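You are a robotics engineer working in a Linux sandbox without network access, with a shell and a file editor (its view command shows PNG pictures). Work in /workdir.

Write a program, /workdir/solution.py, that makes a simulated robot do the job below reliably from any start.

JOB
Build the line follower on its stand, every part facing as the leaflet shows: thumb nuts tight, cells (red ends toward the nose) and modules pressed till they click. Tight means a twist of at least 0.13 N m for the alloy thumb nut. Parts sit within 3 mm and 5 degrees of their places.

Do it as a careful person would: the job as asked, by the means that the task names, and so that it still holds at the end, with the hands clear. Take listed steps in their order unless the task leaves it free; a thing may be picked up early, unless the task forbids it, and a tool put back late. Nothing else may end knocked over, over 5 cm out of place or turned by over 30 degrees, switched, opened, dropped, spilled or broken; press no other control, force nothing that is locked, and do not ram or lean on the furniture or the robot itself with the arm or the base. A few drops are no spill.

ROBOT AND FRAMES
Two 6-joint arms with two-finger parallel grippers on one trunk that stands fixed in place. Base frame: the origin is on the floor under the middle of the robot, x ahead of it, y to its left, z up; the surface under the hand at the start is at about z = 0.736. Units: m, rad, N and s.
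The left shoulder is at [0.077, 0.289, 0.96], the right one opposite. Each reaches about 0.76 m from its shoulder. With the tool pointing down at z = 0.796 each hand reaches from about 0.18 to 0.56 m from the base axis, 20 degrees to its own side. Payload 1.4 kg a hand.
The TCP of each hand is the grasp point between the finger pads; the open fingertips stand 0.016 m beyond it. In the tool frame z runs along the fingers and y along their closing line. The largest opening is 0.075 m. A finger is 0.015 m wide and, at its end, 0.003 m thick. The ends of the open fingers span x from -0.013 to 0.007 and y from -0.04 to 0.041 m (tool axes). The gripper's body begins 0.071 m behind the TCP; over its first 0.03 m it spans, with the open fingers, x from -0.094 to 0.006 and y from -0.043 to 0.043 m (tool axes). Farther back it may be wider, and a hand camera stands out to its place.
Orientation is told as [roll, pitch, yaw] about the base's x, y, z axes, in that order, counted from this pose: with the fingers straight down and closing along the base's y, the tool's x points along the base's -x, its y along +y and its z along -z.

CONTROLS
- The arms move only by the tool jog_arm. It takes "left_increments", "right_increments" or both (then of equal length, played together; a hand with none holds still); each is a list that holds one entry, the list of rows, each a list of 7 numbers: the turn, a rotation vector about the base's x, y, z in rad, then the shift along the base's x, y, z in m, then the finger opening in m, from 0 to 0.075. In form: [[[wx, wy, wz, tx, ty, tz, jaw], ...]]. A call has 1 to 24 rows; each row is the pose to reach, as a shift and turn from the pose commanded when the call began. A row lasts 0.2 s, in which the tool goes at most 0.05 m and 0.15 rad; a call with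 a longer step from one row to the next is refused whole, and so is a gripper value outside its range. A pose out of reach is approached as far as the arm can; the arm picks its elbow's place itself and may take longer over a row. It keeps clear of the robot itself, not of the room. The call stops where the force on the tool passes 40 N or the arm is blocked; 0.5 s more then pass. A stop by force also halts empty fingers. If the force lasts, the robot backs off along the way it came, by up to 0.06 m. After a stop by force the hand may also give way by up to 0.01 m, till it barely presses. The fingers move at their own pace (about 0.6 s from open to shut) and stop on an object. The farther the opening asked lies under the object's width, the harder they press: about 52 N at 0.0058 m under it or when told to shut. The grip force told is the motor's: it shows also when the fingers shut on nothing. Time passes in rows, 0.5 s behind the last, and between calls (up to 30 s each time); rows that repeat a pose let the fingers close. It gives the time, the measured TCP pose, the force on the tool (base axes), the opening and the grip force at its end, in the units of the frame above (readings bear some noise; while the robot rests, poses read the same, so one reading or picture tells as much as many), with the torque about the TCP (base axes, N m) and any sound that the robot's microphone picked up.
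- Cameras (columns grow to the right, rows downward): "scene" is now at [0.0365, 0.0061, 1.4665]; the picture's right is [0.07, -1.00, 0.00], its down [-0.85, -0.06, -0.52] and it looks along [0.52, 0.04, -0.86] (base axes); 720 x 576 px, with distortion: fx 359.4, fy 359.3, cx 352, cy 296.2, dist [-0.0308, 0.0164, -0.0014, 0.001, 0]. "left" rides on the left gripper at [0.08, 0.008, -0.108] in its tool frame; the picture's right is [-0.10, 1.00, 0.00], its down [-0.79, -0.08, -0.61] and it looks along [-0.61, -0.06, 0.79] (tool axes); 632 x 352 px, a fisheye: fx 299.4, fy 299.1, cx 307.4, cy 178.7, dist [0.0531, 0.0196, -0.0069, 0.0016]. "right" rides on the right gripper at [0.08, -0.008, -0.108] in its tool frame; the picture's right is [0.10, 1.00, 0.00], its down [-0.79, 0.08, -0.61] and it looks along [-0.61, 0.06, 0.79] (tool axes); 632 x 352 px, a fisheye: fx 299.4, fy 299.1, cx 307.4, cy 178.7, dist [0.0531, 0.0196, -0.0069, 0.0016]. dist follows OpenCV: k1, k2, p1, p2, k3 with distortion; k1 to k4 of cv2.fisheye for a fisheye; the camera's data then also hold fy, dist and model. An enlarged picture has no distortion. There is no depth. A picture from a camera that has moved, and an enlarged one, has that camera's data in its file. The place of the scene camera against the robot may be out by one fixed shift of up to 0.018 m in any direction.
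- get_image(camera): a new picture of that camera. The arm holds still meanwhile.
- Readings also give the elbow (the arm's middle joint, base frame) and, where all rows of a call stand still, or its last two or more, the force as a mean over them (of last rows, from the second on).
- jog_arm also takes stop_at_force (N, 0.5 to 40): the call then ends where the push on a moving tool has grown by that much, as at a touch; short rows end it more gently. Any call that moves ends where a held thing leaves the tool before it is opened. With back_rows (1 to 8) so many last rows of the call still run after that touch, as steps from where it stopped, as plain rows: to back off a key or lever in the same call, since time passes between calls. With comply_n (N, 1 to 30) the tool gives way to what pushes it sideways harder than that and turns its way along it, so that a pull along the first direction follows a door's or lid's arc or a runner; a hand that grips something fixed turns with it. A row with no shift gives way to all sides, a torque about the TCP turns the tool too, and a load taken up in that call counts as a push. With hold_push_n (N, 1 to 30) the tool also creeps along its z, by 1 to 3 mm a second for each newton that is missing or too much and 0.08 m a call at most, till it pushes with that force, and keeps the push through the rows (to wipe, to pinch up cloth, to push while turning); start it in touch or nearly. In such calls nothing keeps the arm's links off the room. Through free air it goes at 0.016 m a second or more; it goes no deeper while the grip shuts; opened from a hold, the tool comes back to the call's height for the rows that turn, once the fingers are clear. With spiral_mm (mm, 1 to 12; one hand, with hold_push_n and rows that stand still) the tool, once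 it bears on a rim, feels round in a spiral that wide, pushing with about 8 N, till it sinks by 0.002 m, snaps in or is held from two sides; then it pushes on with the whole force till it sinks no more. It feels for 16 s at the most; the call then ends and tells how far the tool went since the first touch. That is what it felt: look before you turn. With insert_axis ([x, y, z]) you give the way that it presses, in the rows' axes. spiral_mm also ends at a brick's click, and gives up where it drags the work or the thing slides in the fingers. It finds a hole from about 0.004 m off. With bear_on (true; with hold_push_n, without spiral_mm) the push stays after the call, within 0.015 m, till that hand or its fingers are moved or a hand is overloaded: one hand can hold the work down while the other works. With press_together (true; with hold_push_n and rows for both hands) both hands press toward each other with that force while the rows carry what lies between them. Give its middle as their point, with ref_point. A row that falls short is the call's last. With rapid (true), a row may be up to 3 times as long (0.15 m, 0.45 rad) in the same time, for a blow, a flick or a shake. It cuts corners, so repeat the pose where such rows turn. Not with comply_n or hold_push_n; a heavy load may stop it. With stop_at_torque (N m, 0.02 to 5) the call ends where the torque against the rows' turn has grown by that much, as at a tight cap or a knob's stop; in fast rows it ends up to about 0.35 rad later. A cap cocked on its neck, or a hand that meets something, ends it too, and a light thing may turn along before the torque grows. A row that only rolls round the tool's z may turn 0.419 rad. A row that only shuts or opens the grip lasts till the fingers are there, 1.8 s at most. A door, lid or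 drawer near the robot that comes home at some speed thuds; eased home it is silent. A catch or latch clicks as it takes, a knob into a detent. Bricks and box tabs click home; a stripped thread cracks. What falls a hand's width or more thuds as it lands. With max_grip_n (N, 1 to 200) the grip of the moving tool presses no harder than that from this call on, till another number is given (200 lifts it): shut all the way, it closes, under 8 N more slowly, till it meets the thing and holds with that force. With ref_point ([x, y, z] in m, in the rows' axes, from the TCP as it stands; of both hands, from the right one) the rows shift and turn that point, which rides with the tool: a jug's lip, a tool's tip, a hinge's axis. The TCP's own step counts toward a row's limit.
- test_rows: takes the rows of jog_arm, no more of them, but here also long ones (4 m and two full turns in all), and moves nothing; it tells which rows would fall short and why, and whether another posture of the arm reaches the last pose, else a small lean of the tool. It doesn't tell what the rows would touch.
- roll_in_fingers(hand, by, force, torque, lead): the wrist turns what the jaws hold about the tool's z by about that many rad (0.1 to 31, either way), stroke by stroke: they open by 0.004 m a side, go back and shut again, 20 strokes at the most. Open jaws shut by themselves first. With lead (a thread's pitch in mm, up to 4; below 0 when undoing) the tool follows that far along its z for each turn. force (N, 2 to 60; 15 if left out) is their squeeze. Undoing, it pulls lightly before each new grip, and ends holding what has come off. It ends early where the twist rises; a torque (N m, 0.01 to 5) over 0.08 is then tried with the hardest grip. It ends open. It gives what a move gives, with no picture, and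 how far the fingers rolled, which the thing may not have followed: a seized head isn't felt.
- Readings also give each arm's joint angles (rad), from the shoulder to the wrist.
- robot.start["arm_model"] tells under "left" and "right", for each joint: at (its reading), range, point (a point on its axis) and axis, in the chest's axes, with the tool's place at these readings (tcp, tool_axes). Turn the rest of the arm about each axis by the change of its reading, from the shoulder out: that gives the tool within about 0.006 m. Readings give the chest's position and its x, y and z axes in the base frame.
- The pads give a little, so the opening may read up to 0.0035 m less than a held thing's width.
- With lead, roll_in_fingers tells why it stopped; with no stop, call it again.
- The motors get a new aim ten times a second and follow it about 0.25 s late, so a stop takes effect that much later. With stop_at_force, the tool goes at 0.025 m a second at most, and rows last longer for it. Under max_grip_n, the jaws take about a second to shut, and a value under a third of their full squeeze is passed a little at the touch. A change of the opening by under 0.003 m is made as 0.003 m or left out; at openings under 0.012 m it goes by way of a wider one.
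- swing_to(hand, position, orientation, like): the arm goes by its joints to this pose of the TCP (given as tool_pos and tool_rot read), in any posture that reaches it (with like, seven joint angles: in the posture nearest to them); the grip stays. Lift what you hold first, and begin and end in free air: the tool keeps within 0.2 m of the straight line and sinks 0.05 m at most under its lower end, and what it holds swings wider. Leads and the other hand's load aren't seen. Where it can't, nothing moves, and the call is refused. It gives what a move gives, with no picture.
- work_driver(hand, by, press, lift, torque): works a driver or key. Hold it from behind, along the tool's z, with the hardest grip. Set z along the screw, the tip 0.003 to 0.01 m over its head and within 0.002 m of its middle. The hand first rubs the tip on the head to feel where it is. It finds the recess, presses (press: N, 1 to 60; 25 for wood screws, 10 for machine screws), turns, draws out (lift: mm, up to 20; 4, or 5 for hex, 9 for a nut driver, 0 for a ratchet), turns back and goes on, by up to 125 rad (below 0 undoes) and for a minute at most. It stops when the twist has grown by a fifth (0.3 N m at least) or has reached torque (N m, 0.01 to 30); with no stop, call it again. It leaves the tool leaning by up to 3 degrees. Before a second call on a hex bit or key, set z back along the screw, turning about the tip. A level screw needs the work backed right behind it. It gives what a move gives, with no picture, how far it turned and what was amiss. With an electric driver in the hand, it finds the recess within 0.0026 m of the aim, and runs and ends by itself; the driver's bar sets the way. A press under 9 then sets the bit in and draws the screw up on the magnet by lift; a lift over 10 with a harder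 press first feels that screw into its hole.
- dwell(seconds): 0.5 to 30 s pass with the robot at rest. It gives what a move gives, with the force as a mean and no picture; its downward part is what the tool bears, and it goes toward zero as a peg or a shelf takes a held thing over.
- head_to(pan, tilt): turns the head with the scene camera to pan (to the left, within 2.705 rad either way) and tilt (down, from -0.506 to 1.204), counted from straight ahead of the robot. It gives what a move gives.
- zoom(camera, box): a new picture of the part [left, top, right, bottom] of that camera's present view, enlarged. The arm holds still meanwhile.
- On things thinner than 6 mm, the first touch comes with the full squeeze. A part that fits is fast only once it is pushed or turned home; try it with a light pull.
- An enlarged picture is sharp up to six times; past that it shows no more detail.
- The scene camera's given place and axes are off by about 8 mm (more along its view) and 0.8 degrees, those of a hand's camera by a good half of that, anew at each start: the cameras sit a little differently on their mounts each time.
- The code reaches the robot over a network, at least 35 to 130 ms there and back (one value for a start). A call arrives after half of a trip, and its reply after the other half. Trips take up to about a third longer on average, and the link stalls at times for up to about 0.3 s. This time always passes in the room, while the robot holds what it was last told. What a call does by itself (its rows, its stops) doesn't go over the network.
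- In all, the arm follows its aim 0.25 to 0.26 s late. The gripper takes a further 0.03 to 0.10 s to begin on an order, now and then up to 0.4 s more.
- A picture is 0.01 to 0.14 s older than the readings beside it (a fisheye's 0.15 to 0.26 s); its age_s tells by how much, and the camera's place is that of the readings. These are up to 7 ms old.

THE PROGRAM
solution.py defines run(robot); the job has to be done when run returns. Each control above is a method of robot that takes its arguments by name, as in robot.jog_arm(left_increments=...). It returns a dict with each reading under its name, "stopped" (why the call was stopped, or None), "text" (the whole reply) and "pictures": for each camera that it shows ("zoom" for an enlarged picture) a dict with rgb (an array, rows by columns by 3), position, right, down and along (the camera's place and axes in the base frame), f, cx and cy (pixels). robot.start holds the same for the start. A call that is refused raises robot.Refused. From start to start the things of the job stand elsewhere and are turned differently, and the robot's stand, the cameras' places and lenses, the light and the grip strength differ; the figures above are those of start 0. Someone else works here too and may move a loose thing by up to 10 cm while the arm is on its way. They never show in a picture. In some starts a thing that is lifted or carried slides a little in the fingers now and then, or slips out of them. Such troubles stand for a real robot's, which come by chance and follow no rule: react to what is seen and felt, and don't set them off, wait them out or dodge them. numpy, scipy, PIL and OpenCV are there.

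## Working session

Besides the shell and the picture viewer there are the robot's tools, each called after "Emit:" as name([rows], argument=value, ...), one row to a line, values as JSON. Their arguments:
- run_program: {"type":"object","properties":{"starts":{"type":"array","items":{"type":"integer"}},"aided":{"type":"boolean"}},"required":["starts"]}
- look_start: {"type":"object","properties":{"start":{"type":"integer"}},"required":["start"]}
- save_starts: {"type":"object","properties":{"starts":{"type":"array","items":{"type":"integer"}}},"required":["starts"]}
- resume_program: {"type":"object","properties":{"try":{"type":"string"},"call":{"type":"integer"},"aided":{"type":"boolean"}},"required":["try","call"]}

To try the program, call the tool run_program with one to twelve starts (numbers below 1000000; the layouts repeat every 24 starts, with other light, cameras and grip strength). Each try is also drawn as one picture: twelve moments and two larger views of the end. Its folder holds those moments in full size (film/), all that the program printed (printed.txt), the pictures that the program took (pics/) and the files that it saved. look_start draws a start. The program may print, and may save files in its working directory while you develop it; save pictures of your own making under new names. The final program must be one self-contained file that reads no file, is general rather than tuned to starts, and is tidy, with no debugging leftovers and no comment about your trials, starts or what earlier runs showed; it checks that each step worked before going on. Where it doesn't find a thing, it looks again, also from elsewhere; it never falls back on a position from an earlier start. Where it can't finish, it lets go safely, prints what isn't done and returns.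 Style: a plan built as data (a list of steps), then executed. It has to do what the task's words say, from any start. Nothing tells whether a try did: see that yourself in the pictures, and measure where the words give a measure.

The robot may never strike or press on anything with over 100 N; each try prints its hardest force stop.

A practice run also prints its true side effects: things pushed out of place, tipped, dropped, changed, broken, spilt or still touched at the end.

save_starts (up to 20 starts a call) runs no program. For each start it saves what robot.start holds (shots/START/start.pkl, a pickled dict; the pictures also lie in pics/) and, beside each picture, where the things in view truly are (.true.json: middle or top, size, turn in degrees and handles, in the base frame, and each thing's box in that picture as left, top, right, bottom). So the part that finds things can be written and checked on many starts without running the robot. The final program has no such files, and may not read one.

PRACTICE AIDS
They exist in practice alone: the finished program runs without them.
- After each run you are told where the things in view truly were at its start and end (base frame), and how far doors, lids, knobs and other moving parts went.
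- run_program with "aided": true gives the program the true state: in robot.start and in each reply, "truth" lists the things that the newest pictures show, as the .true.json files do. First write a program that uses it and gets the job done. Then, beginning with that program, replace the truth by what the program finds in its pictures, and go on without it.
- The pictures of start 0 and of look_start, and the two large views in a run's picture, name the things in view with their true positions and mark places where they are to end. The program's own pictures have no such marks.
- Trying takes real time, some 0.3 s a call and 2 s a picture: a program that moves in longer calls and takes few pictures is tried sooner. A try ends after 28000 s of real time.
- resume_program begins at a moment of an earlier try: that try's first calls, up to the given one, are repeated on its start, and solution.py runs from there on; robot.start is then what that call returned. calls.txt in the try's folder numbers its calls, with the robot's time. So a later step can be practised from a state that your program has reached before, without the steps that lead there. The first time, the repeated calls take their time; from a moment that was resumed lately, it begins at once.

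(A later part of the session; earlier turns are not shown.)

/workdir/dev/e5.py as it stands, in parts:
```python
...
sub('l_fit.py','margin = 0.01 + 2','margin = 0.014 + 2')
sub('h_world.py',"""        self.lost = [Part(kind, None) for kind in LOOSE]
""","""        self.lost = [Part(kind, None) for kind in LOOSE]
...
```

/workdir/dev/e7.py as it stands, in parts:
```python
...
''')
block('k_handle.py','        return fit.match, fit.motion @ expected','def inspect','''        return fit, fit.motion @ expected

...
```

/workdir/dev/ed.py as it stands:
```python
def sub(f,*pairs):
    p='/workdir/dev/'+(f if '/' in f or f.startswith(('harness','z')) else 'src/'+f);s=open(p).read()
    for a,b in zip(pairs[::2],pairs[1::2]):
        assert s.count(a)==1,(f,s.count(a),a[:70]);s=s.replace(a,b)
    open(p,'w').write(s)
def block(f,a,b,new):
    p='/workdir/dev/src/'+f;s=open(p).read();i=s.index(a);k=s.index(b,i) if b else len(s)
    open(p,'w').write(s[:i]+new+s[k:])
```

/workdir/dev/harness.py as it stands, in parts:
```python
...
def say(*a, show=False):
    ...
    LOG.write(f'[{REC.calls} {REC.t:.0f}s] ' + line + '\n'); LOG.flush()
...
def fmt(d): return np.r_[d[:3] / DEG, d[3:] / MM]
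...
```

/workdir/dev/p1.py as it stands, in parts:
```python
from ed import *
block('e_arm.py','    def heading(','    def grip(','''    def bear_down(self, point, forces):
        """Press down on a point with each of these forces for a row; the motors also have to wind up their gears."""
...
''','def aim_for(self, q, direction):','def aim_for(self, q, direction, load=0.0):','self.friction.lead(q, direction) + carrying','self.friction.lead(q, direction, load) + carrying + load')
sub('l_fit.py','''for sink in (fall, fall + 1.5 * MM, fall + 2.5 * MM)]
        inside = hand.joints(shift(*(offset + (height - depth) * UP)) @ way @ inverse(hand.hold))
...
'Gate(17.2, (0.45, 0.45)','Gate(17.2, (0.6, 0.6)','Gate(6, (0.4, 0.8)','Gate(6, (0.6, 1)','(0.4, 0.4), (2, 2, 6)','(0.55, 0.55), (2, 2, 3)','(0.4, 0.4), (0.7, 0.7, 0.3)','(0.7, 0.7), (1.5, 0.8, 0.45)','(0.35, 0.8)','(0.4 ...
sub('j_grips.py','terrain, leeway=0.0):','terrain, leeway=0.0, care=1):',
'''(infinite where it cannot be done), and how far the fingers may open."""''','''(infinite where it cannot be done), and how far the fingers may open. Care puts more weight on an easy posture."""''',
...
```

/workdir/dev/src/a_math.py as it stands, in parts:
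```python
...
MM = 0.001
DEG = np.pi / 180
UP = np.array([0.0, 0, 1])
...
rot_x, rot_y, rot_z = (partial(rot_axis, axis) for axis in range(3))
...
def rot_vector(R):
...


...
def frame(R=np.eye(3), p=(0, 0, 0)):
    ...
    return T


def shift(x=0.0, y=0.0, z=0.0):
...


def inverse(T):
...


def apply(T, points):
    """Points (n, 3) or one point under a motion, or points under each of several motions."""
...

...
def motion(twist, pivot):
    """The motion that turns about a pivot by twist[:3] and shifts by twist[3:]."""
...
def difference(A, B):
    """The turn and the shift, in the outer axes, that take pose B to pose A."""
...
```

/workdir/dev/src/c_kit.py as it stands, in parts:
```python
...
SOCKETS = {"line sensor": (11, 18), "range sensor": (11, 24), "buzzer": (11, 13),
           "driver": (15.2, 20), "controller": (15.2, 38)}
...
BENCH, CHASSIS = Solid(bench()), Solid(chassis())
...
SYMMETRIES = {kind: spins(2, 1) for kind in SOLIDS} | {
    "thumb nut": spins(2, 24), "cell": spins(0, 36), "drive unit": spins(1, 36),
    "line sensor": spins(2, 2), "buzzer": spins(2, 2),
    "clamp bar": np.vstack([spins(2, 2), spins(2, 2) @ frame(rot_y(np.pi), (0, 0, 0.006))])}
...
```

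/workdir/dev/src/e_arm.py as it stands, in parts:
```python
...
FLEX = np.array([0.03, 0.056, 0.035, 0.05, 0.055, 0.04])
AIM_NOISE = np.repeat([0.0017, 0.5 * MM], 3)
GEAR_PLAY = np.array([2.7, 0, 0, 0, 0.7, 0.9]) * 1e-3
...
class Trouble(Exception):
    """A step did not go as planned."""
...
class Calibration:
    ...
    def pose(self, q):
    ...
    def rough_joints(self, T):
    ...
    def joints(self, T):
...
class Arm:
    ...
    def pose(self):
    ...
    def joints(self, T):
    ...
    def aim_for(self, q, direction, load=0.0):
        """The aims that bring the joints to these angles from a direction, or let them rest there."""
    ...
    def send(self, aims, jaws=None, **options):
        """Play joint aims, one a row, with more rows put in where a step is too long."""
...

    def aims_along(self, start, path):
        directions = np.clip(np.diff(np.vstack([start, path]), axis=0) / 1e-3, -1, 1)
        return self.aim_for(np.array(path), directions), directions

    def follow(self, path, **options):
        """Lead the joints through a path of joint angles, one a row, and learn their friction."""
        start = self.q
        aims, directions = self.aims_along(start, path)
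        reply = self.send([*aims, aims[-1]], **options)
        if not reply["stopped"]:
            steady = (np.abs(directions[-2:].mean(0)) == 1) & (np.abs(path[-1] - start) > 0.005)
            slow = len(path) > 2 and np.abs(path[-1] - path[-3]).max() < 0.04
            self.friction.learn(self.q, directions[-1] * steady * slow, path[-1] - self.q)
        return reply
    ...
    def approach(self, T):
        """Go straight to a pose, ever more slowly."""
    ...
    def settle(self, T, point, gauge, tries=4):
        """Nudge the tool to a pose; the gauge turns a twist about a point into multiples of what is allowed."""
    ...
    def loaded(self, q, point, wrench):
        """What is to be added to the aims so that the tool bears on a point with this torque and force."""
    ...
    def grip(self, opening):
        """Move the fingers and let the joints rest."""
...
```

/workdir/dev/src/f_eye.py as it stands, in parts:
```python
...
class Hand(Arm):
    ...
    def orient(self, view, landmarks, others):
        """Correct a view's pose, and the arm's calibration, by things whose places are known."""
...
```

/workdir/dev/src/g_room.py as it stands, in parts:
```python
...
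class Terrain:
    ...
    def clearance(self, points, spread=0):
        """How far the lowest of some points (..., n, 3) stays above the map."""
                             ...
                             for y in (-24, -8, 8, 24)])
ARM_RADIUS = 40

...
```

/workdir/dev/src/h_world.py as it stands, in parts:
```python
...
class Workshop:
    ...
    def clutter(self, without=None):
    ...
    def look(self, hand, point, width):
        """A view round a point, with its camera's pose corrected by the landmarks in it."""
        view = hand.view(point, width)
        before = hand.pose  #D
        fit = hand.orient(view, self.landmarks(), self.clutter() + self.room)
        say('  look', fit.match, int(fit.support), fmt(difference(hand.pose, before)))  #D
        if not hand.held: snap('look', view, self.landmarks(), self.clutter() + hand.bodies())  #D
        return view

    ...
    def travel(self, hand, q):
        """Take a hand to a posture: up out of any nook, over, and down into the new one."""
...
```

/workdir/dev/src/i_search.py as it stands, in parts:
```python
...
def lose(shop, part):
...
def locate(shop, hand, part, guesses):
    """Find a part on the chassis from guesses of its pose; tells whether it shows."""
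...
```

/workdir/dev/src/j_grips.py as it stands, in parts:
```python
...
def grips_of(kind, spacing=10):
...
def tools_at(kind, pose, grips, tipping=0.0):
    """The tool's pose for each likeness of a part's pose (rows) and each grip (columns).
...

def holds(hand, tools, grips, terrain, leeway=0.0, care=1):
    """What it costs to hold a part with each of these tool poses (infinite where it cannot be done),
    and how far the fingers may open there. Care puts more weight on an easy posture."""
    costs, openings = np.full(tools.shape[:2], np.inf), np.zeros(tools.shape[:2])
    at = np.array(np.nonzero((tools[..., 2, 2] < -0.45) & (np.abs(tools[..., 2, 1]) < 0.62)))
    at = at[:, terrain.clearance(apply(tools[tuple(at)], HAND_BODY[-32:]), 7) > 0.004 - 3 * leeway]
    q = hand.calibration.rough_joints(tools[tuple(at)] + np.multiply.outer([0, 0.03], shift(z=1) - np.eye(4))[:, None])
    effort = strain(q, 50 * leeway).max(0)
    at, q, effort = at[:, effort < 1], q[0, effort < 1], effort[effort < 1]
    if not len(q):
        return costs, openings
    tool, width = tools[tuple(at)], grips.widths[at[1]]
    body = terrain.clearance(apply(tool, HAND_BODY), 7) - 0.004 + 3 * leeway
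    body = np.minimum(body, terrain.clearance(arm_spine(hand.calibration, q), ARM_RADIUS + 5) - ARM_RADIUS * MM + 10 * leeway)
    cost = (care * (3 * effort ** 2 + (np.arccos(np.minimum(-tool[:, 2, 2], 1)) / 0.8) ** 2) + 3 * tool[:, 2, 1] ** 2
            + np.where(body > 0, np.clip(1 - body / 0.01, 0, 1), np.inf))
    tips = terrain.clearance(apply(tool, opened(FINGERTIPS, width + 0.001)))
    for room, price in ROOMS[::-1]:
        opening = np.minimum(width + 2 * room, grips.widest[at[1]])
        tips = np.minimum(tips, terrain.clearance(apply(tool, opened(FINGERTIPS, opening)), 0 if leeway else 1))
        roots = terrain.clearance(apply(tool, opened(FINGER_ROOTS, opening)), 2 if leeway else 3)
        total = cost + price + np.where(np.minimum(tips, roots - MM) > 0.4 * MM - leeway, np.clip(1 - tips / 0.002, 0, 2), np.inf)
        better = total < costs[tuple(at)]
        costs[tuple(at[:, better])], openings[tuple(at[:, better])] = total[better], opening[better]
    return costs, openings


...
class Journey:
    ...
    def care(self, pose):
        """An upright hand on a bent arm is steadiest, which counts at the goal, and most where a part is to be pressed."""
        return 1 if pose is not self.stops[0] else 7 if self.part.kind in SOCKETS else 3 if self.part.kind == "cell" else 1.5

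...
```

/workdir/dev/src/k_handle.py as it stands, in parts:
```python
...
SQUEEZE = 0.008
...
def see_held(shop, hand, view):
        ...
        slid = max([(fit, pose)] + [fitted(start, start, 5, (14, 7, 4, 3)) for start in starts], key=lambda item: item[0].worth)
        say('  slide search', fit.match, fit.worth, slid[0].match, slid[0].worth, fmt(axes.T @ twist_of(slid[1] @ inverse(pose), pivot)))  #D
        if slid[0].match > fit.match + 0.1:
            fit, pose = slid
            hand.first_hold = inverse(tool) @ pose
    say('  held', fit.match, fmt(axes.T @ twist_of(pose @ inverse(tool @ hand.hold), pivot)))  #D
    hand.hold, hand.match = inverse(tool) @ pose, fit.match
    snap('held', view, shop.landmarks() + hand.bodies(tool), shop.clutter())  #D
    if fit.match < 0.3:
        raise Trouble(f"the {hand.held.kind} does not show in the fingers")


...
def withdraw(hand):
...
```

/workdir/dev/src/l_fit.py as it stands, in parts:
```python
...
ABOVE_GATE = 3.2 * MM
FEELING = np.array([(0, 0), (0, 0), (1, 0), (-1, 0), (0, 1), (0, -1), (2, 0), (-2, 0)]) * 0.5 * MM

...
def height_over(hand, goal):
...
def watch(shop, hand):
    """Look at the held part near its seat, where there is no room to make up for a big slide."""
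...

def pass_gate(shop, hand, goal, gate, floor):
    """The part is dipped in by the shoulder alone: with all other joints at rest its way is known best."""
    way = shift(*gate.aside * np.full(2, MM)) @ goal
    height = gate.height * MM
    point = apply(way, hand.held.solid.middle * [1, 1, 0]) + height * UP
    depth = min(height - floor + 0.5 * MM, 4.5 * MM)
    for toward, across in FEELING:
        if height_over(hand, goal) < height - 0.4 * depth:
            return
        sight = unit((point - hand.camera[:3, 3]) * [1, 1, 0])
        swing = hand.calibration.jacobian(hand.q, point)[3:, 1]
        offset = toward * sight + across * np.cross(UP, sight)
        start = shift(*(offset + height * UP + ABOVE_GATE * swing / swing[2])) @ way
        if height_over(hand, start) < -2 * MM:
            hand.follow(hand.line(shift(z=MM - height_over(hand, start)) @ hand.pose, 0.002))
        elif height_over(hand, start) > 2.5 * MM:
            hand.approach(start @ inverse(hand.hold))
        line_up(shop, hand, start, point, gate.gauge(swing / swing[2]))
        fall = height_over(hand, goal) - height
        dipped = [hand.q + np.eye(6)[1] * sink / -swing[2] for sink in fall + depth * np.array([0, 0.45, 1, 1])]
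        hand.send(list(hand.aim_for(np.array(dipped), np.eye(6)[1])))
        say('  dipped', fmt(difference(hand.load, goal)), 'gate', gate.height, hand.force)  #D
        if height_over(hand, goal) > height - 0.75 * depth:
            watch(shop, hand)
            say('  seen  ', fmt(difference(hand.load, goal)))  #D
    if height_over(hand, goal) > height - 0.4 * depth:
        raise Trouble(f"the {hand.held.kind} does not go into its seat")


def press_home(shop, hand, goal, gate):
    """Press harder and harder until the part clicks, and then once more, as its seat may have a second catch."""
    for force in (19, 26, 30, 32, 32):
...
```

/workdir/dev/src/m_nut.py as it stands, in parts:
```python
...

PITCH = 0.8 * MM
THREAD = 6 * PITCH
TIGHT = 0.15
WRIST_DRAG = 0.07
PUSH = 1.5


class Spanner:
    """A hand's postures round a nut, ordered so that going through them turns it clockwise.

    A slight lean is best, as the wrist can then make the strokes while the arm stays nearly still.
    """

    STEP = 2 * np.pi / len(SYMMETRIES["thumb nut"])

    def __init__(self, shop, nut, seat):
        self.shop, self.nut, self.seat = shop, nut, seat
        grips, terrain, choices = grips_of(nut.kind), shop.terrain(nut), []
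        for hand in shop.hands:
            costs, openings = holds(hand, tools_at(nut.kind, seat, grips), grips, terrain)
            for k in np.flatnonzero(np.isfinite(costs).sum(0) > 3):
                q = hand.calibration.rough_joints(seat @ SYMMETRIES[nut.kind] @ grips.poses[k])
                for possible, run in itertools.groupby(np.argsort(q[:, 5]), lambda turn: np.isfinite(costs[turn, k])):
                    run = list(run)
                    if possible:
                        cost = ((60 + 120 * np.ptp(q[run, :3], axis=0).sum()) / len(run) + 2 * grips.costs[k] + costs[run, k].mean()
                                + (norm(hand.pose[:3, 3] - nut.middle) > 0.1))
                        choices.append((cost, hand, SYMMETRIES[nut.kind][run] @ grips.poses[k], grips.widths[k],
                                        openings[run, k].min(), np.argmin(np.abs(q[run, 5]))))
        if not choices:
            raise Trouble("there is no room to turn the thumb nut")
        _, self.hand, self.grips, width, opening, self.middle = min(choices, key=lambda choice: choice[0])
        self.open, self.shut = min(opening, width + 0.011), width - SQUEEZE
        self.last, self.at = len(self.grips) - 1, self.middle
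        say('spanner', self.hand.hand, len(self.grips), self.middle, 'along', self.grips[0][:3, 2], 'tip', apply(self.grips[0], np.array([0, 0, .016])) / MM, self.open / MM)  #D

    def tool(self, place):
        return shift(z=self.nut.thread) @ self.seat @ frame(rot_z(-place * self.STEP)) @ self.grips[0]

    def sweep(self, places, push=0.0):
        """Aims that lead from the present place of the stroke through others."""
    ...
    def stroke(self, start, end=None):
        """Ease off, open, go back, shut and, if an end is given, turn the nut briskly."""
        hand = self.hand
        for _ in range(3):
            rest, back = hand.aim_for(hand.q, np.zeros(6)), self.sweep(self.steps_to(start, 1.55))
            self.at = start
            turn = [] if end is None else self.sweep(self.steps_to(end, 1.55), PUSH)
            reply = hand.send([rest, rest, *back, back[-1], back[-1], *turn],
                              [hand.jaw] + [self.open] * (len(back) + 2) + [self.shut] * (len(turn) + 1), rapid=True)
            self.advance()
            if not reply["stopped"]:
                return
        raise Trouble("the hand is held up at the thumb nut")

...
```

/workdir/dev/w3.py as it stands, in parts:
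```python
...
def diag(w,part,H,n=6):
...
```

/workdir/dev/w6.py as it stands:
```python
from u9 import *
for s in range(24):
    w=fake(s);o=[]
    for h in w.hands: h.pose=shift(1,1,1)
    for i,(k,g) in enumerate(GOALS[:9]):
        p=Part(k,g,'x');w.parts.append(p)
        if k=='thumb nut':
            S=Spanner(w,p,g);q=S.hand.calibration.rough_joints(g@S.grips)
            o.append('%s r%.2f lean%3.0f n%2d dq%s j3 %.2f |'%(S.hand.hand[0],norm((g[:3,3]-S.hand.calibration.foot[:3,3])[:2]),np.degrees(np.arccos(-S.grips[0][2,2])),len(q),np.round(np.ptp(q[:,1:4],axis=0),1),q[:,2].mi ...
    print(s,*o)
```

```bash
cd /workdir/dev; cat > e1.py <<'EOF'
from ed import *
sub('e_arm.py','AIM_NOISE =','''ROWS_LATE = np.repeat([0.3, 0.75], 3)
AIM_NOISE =''')
block('e_arm.py','    def aims_along(','        if not reply["stopped"]:\n            steady','''    def aims_along(self, start, path):
        """Aims for a path and for a last row at its end, led by as much as the damped joints lag; also the directions."""
        steps = np.diff(np.vstack([start, path, path[-1]]), axis=0)
        directions = np.clip(steps[:-1] / 1e-3, -1, 1)
        aims = self.aim_for(np.array(path), directions)
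        return [*(aims + ROWS_LATE * (steps[:-1] + steps[1:]) / 2), aims[-1]], directions

    def follow(self, path, **options):
        """Lead the joints through a path of joint angles, one a row, and learn their friction."""
        start = self.q
        aims, directions = self.aims_along(start, path)
        reply = self.send(aims, **options)
''')
sub('j_grips.py','def holds(hand, tools, grips, terrain, leeway=0.0, care=1):','def holds(hand, tools, grips, terrain, leeway=0.0, care=1, rise=0.03):',
'np.multiply.outer([0, 0.03]','np.multiply.outer([0, rise]',
'''            + np.where(body > 0, np.clip(1 - body / 0.01, 0, 1), np.inf))
''','''            + np.where(body > 0, np.clip(1 - body / 0.01, 0, 1), np.inf) + 2 * care * (terrain.clearance(apply(tool, SIGHT_LINE)) < 0))
''','''7 if self.part.kind in SOCKETS else 3 if self.part.kind == "cell" else 1.5''','''7 if self.part.kind in SOCKETS else 1.5 if self.part.kind == "drive unit" else 4''',
'''    and how far the fingers may open there. Care puts more weight on an easy posture."""''',
'''    and how far the fingers may open there. Care puts more weight on an easy posture and a free view."""''')
sub('g_room.py','ARM_RADIUS = 40','''SIGHT_LINE = np.linspace([5, 0, 0], [70, 0, -95], 24) * MM
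ARM_RADIUS = 40''')
sub('k_handle.py','    if fit.match < 0.3:','    if 0 < fit.match < 0.3:')
sub('h_world.py','''        """A view round a point, with its camera's pose corrected by the landmarks in it."""
        view = hand.view(point, width)
''','''        """A view round a point, with its camera's pose corrected by the landmarks in it.

        The chassis has some play on its stand, so close views of it leave the bench out.
        """
        view, landmarks = hand.view(point, width), self.landmarks()
        close = int(width < 0.21 and np.all(np.abs(point - CHASSIS.middle) < CHASSIS.high - CHASSIS.middle + [0, 0, 0.03]))
''','hand.orient(view, self.landmarks(), self.clutter() + self.room)','hand.orient(view, landmarks[close:], landmarks[:close] + self.clutter() + self.room)')
sub('l_fit.py','FEELING = np.array([(0, 0), (0, 0), (1, 0), (-1, 0), (0, 1), (0, -1), (2, 0), (-2, 0)]) * 0.5 * MM','FEELING = np.array([(0, 0), (1, 0), (-1, 0), (0, 1), (0, -1)]) * 0.5 * MM',
'''def pass_gate(''','''def rub(hand, target, point, gate, width):
    """Let a part that bears lightly on a rim wander round a pose below it, so that it can drop in."""
    angles = np.arange(1, 15) * np.pi / 3.5
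    sizes = width * np.minimum(1, np.linspace(4, 0.5, len(angles)))
    twists = [np.r_[0, 0, 0.5 * gate.turns[2] * DEG * np.sin(1.5 * angle), MM * np.cos(angle), MM * np.sin(angle), 0] for angle in angles]
    path = [hand.joints(motion(size * twist, point) @ target @ inverse(hand.hold)) for size, twist in zip(sizes, twists)]
    hand.send(hand.aims_along(hand.q, [*path, hand.joints(target @ inverse(hand.hold))])[0])


def pass_gate(''',
'''            say('  seen  ', fmt(difference(hand.load, goal)))  #D
    if height_over''','''            say('  seen  ', fmt(difference(hand.load, goal)))  #D
        for width in (1.5, 3):
            if height_over(hand, goal) > height - 0.4 * depth:
                rub(hand, shift(z=height - depth) @ way, point, gate, width)
                watch(shop, hand)
                say('  rubbed', fmt(difference(hand.load, goal)))  #D
    if height_over''')
block('m_nut.py','PITCH = ',None,'''PITCH = 0.8 * MM
THREAD = 6 * PITCH
TIGHT = 0.15
WRIST_DRAG = 0.07
PUSH = 1.5
LIGHT_SQUEEZE = 0.0032


class Spanner:
    """A hand's postures round a nut, ordered so that going through them turns it clockwise.

    A slight lean is best, as the wrist can then make the strokes while the arm stays nearly still.
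    """

    STEP = 2 * np.pi / len(SYMMETRIES["thumb nut"])
    CENTRED = np.diag(1 / np.r_[np.radians([2, 2, 8]), 2.2 * MM, 2.2 * MM, 2.2 * MM])

    def __init__(self, shop, nut, seat):
        self.shop, self.nut, self.seat = shop, nut, seat
        grips, terrain, choices = grips_of(nut.kind, 5), shop.terrain(nut), []
        for hand in shop.hands:
            costs, openings = holds(hand, tools_at(nut.kind, seat, grips), grips, terrain, rise=THREAD)
            for k in np.flatnonzero(np.isfinite(costs).sum(0) > 3):
                q = hand.calibration.rough_joints(seat @ SYMMETRIES[nut.kind] @ grips.poses[k])
                for possible, run in itertools.groupby(np.argsort(q[:, 5]), lambda turn: np.isfinite(costs[turn, k])):
                    run = list(run)
                    if possible and len(run) > 3:
                        cost = ((60 + 100 * np.ptp(q[run, :3], axis=0).sum()) / (len(run) - 1) + 2 * grips.costs[k]
                                + costs[run, k].mean() + (hand is not shop.working))
                        choices.append((cost, hand, SYMMETRIES[nut.kind][run[0]] @ grips.poses[k], grips.widths[k],
                                        openings[run, k].min(), q[run]))
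        if not choices:
            raise Trouble("there is no room to turn the thumb nut")
        _, self.hand, self.grip, self.width, opening, q = min(choices, key=lambda choice: choice[0])
        self.open, self.shut = min(opening, self.width + 0.012), self.width - LIGHT_SQUEEZE
        self.last, self.middle = len(q) - 1, np.argmin(np.abs(q[:, 5]))
        self.at, self.pace = self.middle, min(1.45, 0.17 / np.abs(np.diff(q[:, :5], axis=0)).max())
        self.q = q  #D
        say('spanner', self.hand.hand, len(q), self.middle, 'pace', self.pace, 'along', self.grip[:3, 2], 'tip', apply(self.grip, np.array([0, 0, .016])) / MM, self.open / MM)  #D

    def tool(self, place):
        return shift(z=self.nut.thread) @ self.seat @ frame(rot_z(-place * self.STEP)) @ self.grip

    def sweep(self, end, pace, push=0.0):
        """Aims that lead from the present place of the stroke to another, with a gentle start and finish."""
        hand, rows = self.hand, np.arange(1, int(abs(end - self.at) / pace + 1.2 * pace) + 2)
        speeds = np.minimum(pace, 0.5 * np.minimum(rows, rows[::-1]))
        places = self.at + (end - self.at) * np.cumsum(speeds) / speeds.sum()
        start, *path = (hand.joints(self.tool(place)) for place in (self.at, *places))
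        wrench = np.r_[0, 0, 0, -push * UP]
        return [aim + hand.loaded(q, self.nut.middle, wrench) for aim, q in zip(hand.aims_along(start, path)[0], [*path, path[-1]])]

    def note_place(self):
        turn = self.hand.pose[:3, :3] @ self.tool(self.last / 2)[:3, :3].T
        self.at = self.last / 2 - rot_vector(turn)[2] / self.STEP

    def go_back(self, start):
        """Ease off, open, go back and see that the fingers stand round the nut."""
        hand, back = self.hand, self.sweep(start, self.pace)
        rest = hand.aim_for(hand.q, np.zeros(6))
        if hand.send([rest, rest, *back], [hand.jaw] + [self.open] * (len(back) + 1), rapid=True)["stopped"]:
            raise Trouble("the hand is held up at the thumb nut")
        self.off = fmt(difference(hand.pose, self.tool(start)))[3:]  #D
        hand.settle(self.tool(start), self.nut.middle, self.CENTRED, 3)
        self.note_place()

    def turn(self, end, pace, **options):
        """Shut the fingers and turn the nut; tells whether the turn was stopped."""
        hand, start = self.hand, self.at
        shutting = [hand.aim_for(hand.q, np.zeros(6))] * (hand.jaw != self.shut)
        aims = shutting + self.sweep(end, pace, PUSH)
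        stopped = hand.send(aims, [self.shut] * len(aims), **options)["stopped"]
        self.note_place()
        say('  stroke', self.off, start, self.at, self.nut.thread / MM, 'gap', hand.gap / MM, hand.reply[hand.hand + '_grasp_force'], 'twist', hand.twist, fmt(difference(hand.pose, self.tool(self.at)))[[0, 1, 3, 4, 5]])  #D
        if hand.gap < max(self.shut + 0.0008, self.width - 0.005):
            raise Trouble("the fingers have lost the thumb nut")
        self.nut.thread = max(0.0, self.nut.thread - (self.at - start) * self.STEP / (2 * np.pi) * PITCH)
        return stopped

    def resists(self):
        """With a new grip, where the wrist reads truest, try short turns: a tight nut holds the hand back."""
        self.go_back(max(0, min(self.middle, self.last - 1)))
        twists = []
        for step in (0.3, 0.3, 0.3):
            self.turn(self.at + step, 0.5)
            twists.append(self.hand.twist - WRIST_DRAG)
        self.hand.grip(self.shut)
        return max(twists) > TIGHT

    def tighten(self):
        """Run the nut down briskly with a light grip, then with a hard one and a feel for its stop,
        until it has twice withstood the twist of a tight one."""
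        hand, nut = self.hand, self.nut
        hand.jaw = self.open
        self.shop.travel(hand, hand.joints(shift(z=0.018) @ self.tool(self.at)))
        if not locate(self.shop, hand, nut, [shift(z=nut.thread) @ self.seat]):
            lose(self.shop, nut)
            raise Trouble("the thumb nut is not on its stud")
        hand.approach(self.tool(self.at))
        while nut.thread > 0.2 * PITCH:
            self.go_back(0)
            self.turn(min(self.last, (nut.thread / PITCH - 0.08) * 2 * np.pi / self.STEP), self.pace, rapid=True)
        self.shut = self.width - SQUEEZE
        for _ in range(int(7 * 2 * np.pi / self.STEP / self.last)):
            self.go_back(0)
            stopped = self.turn(self.last, 0.5, stop_at_torque=0.16)
            if (stopped or hand.twist > TIGHT + WRIST_DRAG) and self.resists() and self.resists():
                hand.grip(self.open)
                withdraw(hand)
                return hand
        raise Trouble("the thumb nut does not get tight")
''')
EOF
python e1.py; sed -i 's/q=S.hand.calibration.rough_joints(g@S.grips)/q=S.q/; s/S.grips\[0\]\[2,2\]/S.grip[2,2]/; s/for h in w.hands: h.pose=shift(1,1,1)/w.working=None/; s/range(24)/(0,4,6,7,11,16,22)/' w6.py; python w6.py; ls ../runs/038*/cp*
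```

```text
0 r r0.54 lean 20 n 7 dq[0.1 0.2 0.2] j3 -0.85 | l r0.45 lean 10 n15 dq[0.  0.  0.2] j3 -0.29 | l r0.53 lean 20 n 9 dq[0.1 0.3 0.3] j3 -0.85 |
4 r r0.55 lean 25 n 8 dq[0.2 0.4 0.4] j3 -0.93 | l r0.48 lean 10 n15 dq[0.  0.  0.2] j3 -0.50 | l r0.54 lean 20 n 8 dq[0.1 0.3 0.3] j3 -0.93 |
6 r r0.55 lean 25 n 8 dq[0.2 0.4 0.4] j3 -0.92 | l r0.50 lean 10 n15 dq[0.  0.  0.2] j3 -0.70 | l r0.56 lean 25 n 6 dq[0.1 0.2 0.2] j3 -0.80 |
7 r r0.55 lean 20 n 7 dq[0.1 0.2 0.2] j3 -0.96 | l r0.47 lean 10 n15 dq[0.  0.  0.2] j3 -0.44 | l r0.55 lean 25 n 7 dq[0.1 0.2 0.3] j3 -0.74 |
11 r r0.51 lean 10 n15 dq[0.  0.  0.2] j3 -0.95 | l r0.58 lean 35 n 7 dq[0.2 0.4 0.4] j3 -0.78 | r r0.54 lean 20 n 8 dq[0.1 0.3 0.3] j3 -0.89 |
16 r r0.47 lean 10 n15 dq[0.  0.  0.2] j3 -0.44 | l r0.56 lean 25 n 7 dq[0.2 0.3 0.3] j3 -0.88 | r r0.50 lean 10 n16 dq[0.  0.  0.3] j3 -0.68 |
22 r r0.52 lean 15 n11 dq[0.1 0.2 0.3] j3 -0.88 | l r0.52 lean 15 n10 dq[0.1 0.2 0.3] j3 -0.91 | r r0.53 lean 20 n10 dq[0.2 0.4 0.4] j3 -0.96 |
../runs/038_start22/cp_0051_ready.pkl
../runs/038_start22/cp_0065_cleared.pkl
../runs/038_start22/cp_0076_held.pkl
../runs/038_start22/cp_0097_after0.pkl
../runs/038_start22/cp_0120_held.pkl
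../runs/038_start22/cp_0137_after1.pkl
../runs/038_start22/cp_0149_held.pkl
../runs/038_start22/cp_0214_held.pkl
../runs/038_start22/cp_0283_held.pkl
../runs/038_start22/cp_0303_after2.pkl
../runs/038_start22/cp_0313_held.pkl
```

```bash
cd /workdir; ls dev dev/src runs | head -150; wc dev/src/*
```

```text
dev:
L
M
a.out
an4.py
an5.py
an6.py
b.out
ba.py
build.py
cal9.pkl
d_patch.py
e1.py
e2.py
e3.py
e4.py
e5.py
e6.py
e7.py
ed.py
flex.py
fr1.py
grip7.pkl
grip7b.pkl
harness.py
jl.py
k1.py
k2.py
k3.py
k4.py
k5.py
k6.py
kin0.py
lags.py
lib.py
mont.py
o1.txt
o2.txt
ortho0.py
ortho1.py
p1.py
par.json
pk.py
pm.py
poses9.pkl
poses9b.pkl
poses9w.pkl
r1.py
src
sv.py
t1.py
t2.py
t3.py
t4.py
t5.py
t6.py
t7.py
t8.py
t9.py
truth.py
u1.py
u2.py
u3.py
u4.py
u5.py
u6.out
u6.py
u7.py
u8.py
u9.py
v1.py
v2.py
v3.py
v4.py
v5.py
v6.py
w0.py
w1.py
w2.py
w3.py
w4.py
w5.py
w6.py
x1.py
x2.py
x3.py
x4.py
x_base.py
y0.py
y1.py
y2.py
y3.py
y4.py
y5.py
y6.py
z1.py
z2.py
z3.py
z4.py

dev/src:
a_math.py
b_solid.py
c_kit.py
d_vision.py
e_arm.py
f_eye.py
g_room.py
g_sight.py
h_world.py
i_search.py
j_grips.py
k_handle.py
l_fit.py
m_nut.py
n_plan.py

runs:
004_start1
005_start13
005_start15
005_start19
005_start8
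006_start9
007_start2
008_start2
009_start2
010_start1
011_start1
012_start1
013_start1
014_start1
015_start1
016_start1
017_start1
018_start15
018_start8
019_start10
019_start12
019_start13
019_start15
019_start16
019_start19
019_start23
019_start4
019_start5
019_start7
019_start8
019_start9
020_start12
   119    434   3231 dev/src/a_math.py
    80    510   3822 dev/src/b_solid.py
   206   1490  10136 dev/src/c_kit.py
   279   1798  14542 dev/src/d_vision.py
   357   2098  17271 dev/src/e_arm.py
   163    941   8510 dev/src/f_eye.py
   102    712   5520 dev/src/g_room.py
   214   1418  11666 dev/src/g_sight.py
   166   1013   8937 dev/src/h_world.py
   129    839   6851 dev/src/i_search.py
   260   1961  15281 dev/src/j_grips.py
   127    762   6314 dev/src/k_handle.py
   125    805   6211 dev/src/l_fit.py
   115    734   6421 dev/src/m_nut.py
   184    998   8155 dev/src/n_plan.py
  2626  16513 132868 total
```

```bash
cd /workdir/dev; cat build.py z2.py z3.py ed.py L M; ls ../runs/038_start22 | head -30
```

```text
import sys,glob,base64,zlib,os,re
s='\n\n'.join(open(f).read().rstrip()+'\n' for f in sorted(glob.glob('/workdir/dev/src/*.py')))
args=sys.argv[1:]
if args:
    s=s.replace('\ndef run(robot):','\ndef real_run(robot):')
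    s+=open('/workdir/dev/harness.py').read();first=0;blob=None
    for a in args:
        if a.endswith('.pkl'):
            first=int(re.search(r'cp_(\d+)_',a).group(1));blob=base64.b64encode(zlib.compress(open(a,'rb').read())).decode();print('resume',a.split('/')[-2],first)
        else: s+='\n'+open('/workdir/dev/'+a).read()
    s+=f'\nFIRST_CALL={first}\nBLOB={blob!r}\n'
if not args: s=''.join(l for l in s.splitlines(True) if not l.rstrip().endswith('#D'))
open('/workdir/solution.py','w').write(s);compile(s,'solution.py','exec')
def truth_report(shop, true, kinds=None):
    o = []
    for t in REC.truth:
        k = KINDS[t['name']]
        c = apply(inverse(true), np.array(t['centre'])) / MM
        if (kinds is None or k in kinds) and abs(c[0]) < 150 and abs(c[1]) < 80: o.append(f"{k[:5]} {np.round(c, 1)} y{t['yaw'] - np.degrees(np.arctan2(true[1, 0], true[0, 0])):.0f} t{t.get('tilt')}")
    say('TRUTH', *o)
def do_steps(shop, steps, tries=4):
    globals()['TRIES'] = tries
    for i in steps:
        step = PLAN[i]; t0 = REC.t; c0 = REC.calls
        say('=== STEP', i, step.name)
        if attempt(shop, partial(carry_out, step=step)):
            print('FAILED at step', i); break
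        if getattr(shop, 'true', None) is not None: truth_report(shop, shop.true, [step.kind, 'chassis'])
        say('done', i, round(REC.t - t0), 's', REC.calls - c0, 'calls')
        checkpoint(f'after{i}', shop)
    attempt(shop, stand_clear)
def begin(robot):
    globals()['TRIES'] = 3
    if BLOB: return restore(BLOB)
    true = true_board(robot.start['truth']) if any(t['name'] == 'clamp bar' for t in robot.start.get('truth', [])) and any(t['name'] == 'upper deck' for t in robot.start['truth']) else None
    shop = Workshop(robot); shop.true = true
    assert not (attempt(shop, learn_mounts) or attempt(shop, find_parts))
    say('PARTS', *[f'{p.kind[:4]} {np.round(p.middle / MM)}' for p in shop.parts[4:]], 'LOST', *[p.kind for p in shop.lost])
    checkpoint('ready', shop)
    attempt(shop, bring_forward)
    checkpoint('cleared', shop)
    return shop
def experiment(robot):
    shop = begin(robot)
    do_steps(shop, [i for i, step in enumerate(PLAN) if not fitted_in(shop, step)])
def sub(f,*pairs):
    p='/workdir/dev/'+(f if '/' in f or f.startswith(('harness','z')) else 'src/'+f);s=open(p).read()
    for a,b in zip(pairs[::2],pairs[1::2]):
        assert s.count(a)==1,(f,s.count(a),a[:70]);s=s.replace(a,b)
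    open(p,'w').write(s)
def block(f,a,b,new):
    p='/workdir/dev/src/'+f;s=open(p).read();i=s.index(a);k=s.index(b,i) if b else len(s)
    open(p,'w').write(s[:i]+new+s[k:])
#!/bin/bash
# L run [filter]
cat /workdir/runs/$1*/log.txt | sed 's/  */ /g; s/np.float64//g; s/array//g; s/\.\([0-9]\)[0-9]\{8,\}/.\1/g; s/\[ /[/g; s/ \]/]/g' | cut -c1-${2:-260}
#!/usr/bin/env python
# M run cols size call[_tag]...   (run/call selects another run)
import os,sys;os.chdir('/workdir/dev');sys.path.insert(0,'.')
from lib import *
run,cols,size=sys.argv[1],int(sys.argv[2]),int(sys.argv[3]);ims=[]
for a in sys.argv[4:]:
    r,_,a=a.rpartition('/');r=r or run;n,_,t=a.partition('_');n=int(n);f=open(folder(r)+'/snaps.pkl','rb');S=[]
    try:
        while True:
            x=loads(f)
            if x[0]==n and x[1].startswith(t): S.append(x)
            if x[0]>n: break
    except EOFError: pass
    shop,hand,p=stored(r,n)
    for _,tag,pose,bodies,others in S[-1:] or [(n,'raw',hand.camera,shop.landmarks(),hand.bodies())]:
        im=cv2.resize(overlay(View(p,pose),bodies,others,1,gain=120/(p['rgb'].mean()+5),spacing=4),(size,size),interpolation=cv2.INTER_AREA);cv2.putText(im,f'{n} {tag}',(3,14),0,.5,(0,255,255),1);ims.append(im)
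while len(ims)%cols: ims.append(ims[0]*0)
cv2.imwrite('/workdir/pics/m1.png',np.vstack([np.hstack(ims[i:i+cols]) for i in range(0,len(ims),cols)]))
calls.txt
cp_0051_ready.pkl
cp_0065_cleared.pkl
cp_0076_held.pkl
cp_0097_after0.pkl
cp_0120_held.pkl
cp_0137_after1.pkl
cp_0149_held.pkl
cp_0214_held.pkl
cp_0283_held.pkl
cp_0303_after2.pkl
cp_0313_held.pkl
film
film.png
log.pkl
log.txt
pics
printed.txt
snaps.pkl
solution.py
v0002.pkl
v0004.pkl
v0005.pkl
v0007.pkl
v0012.pkl
v0013.pkl
v0014.pkl
v0015.pkl
v0017.pkl
v0018.pkl
```

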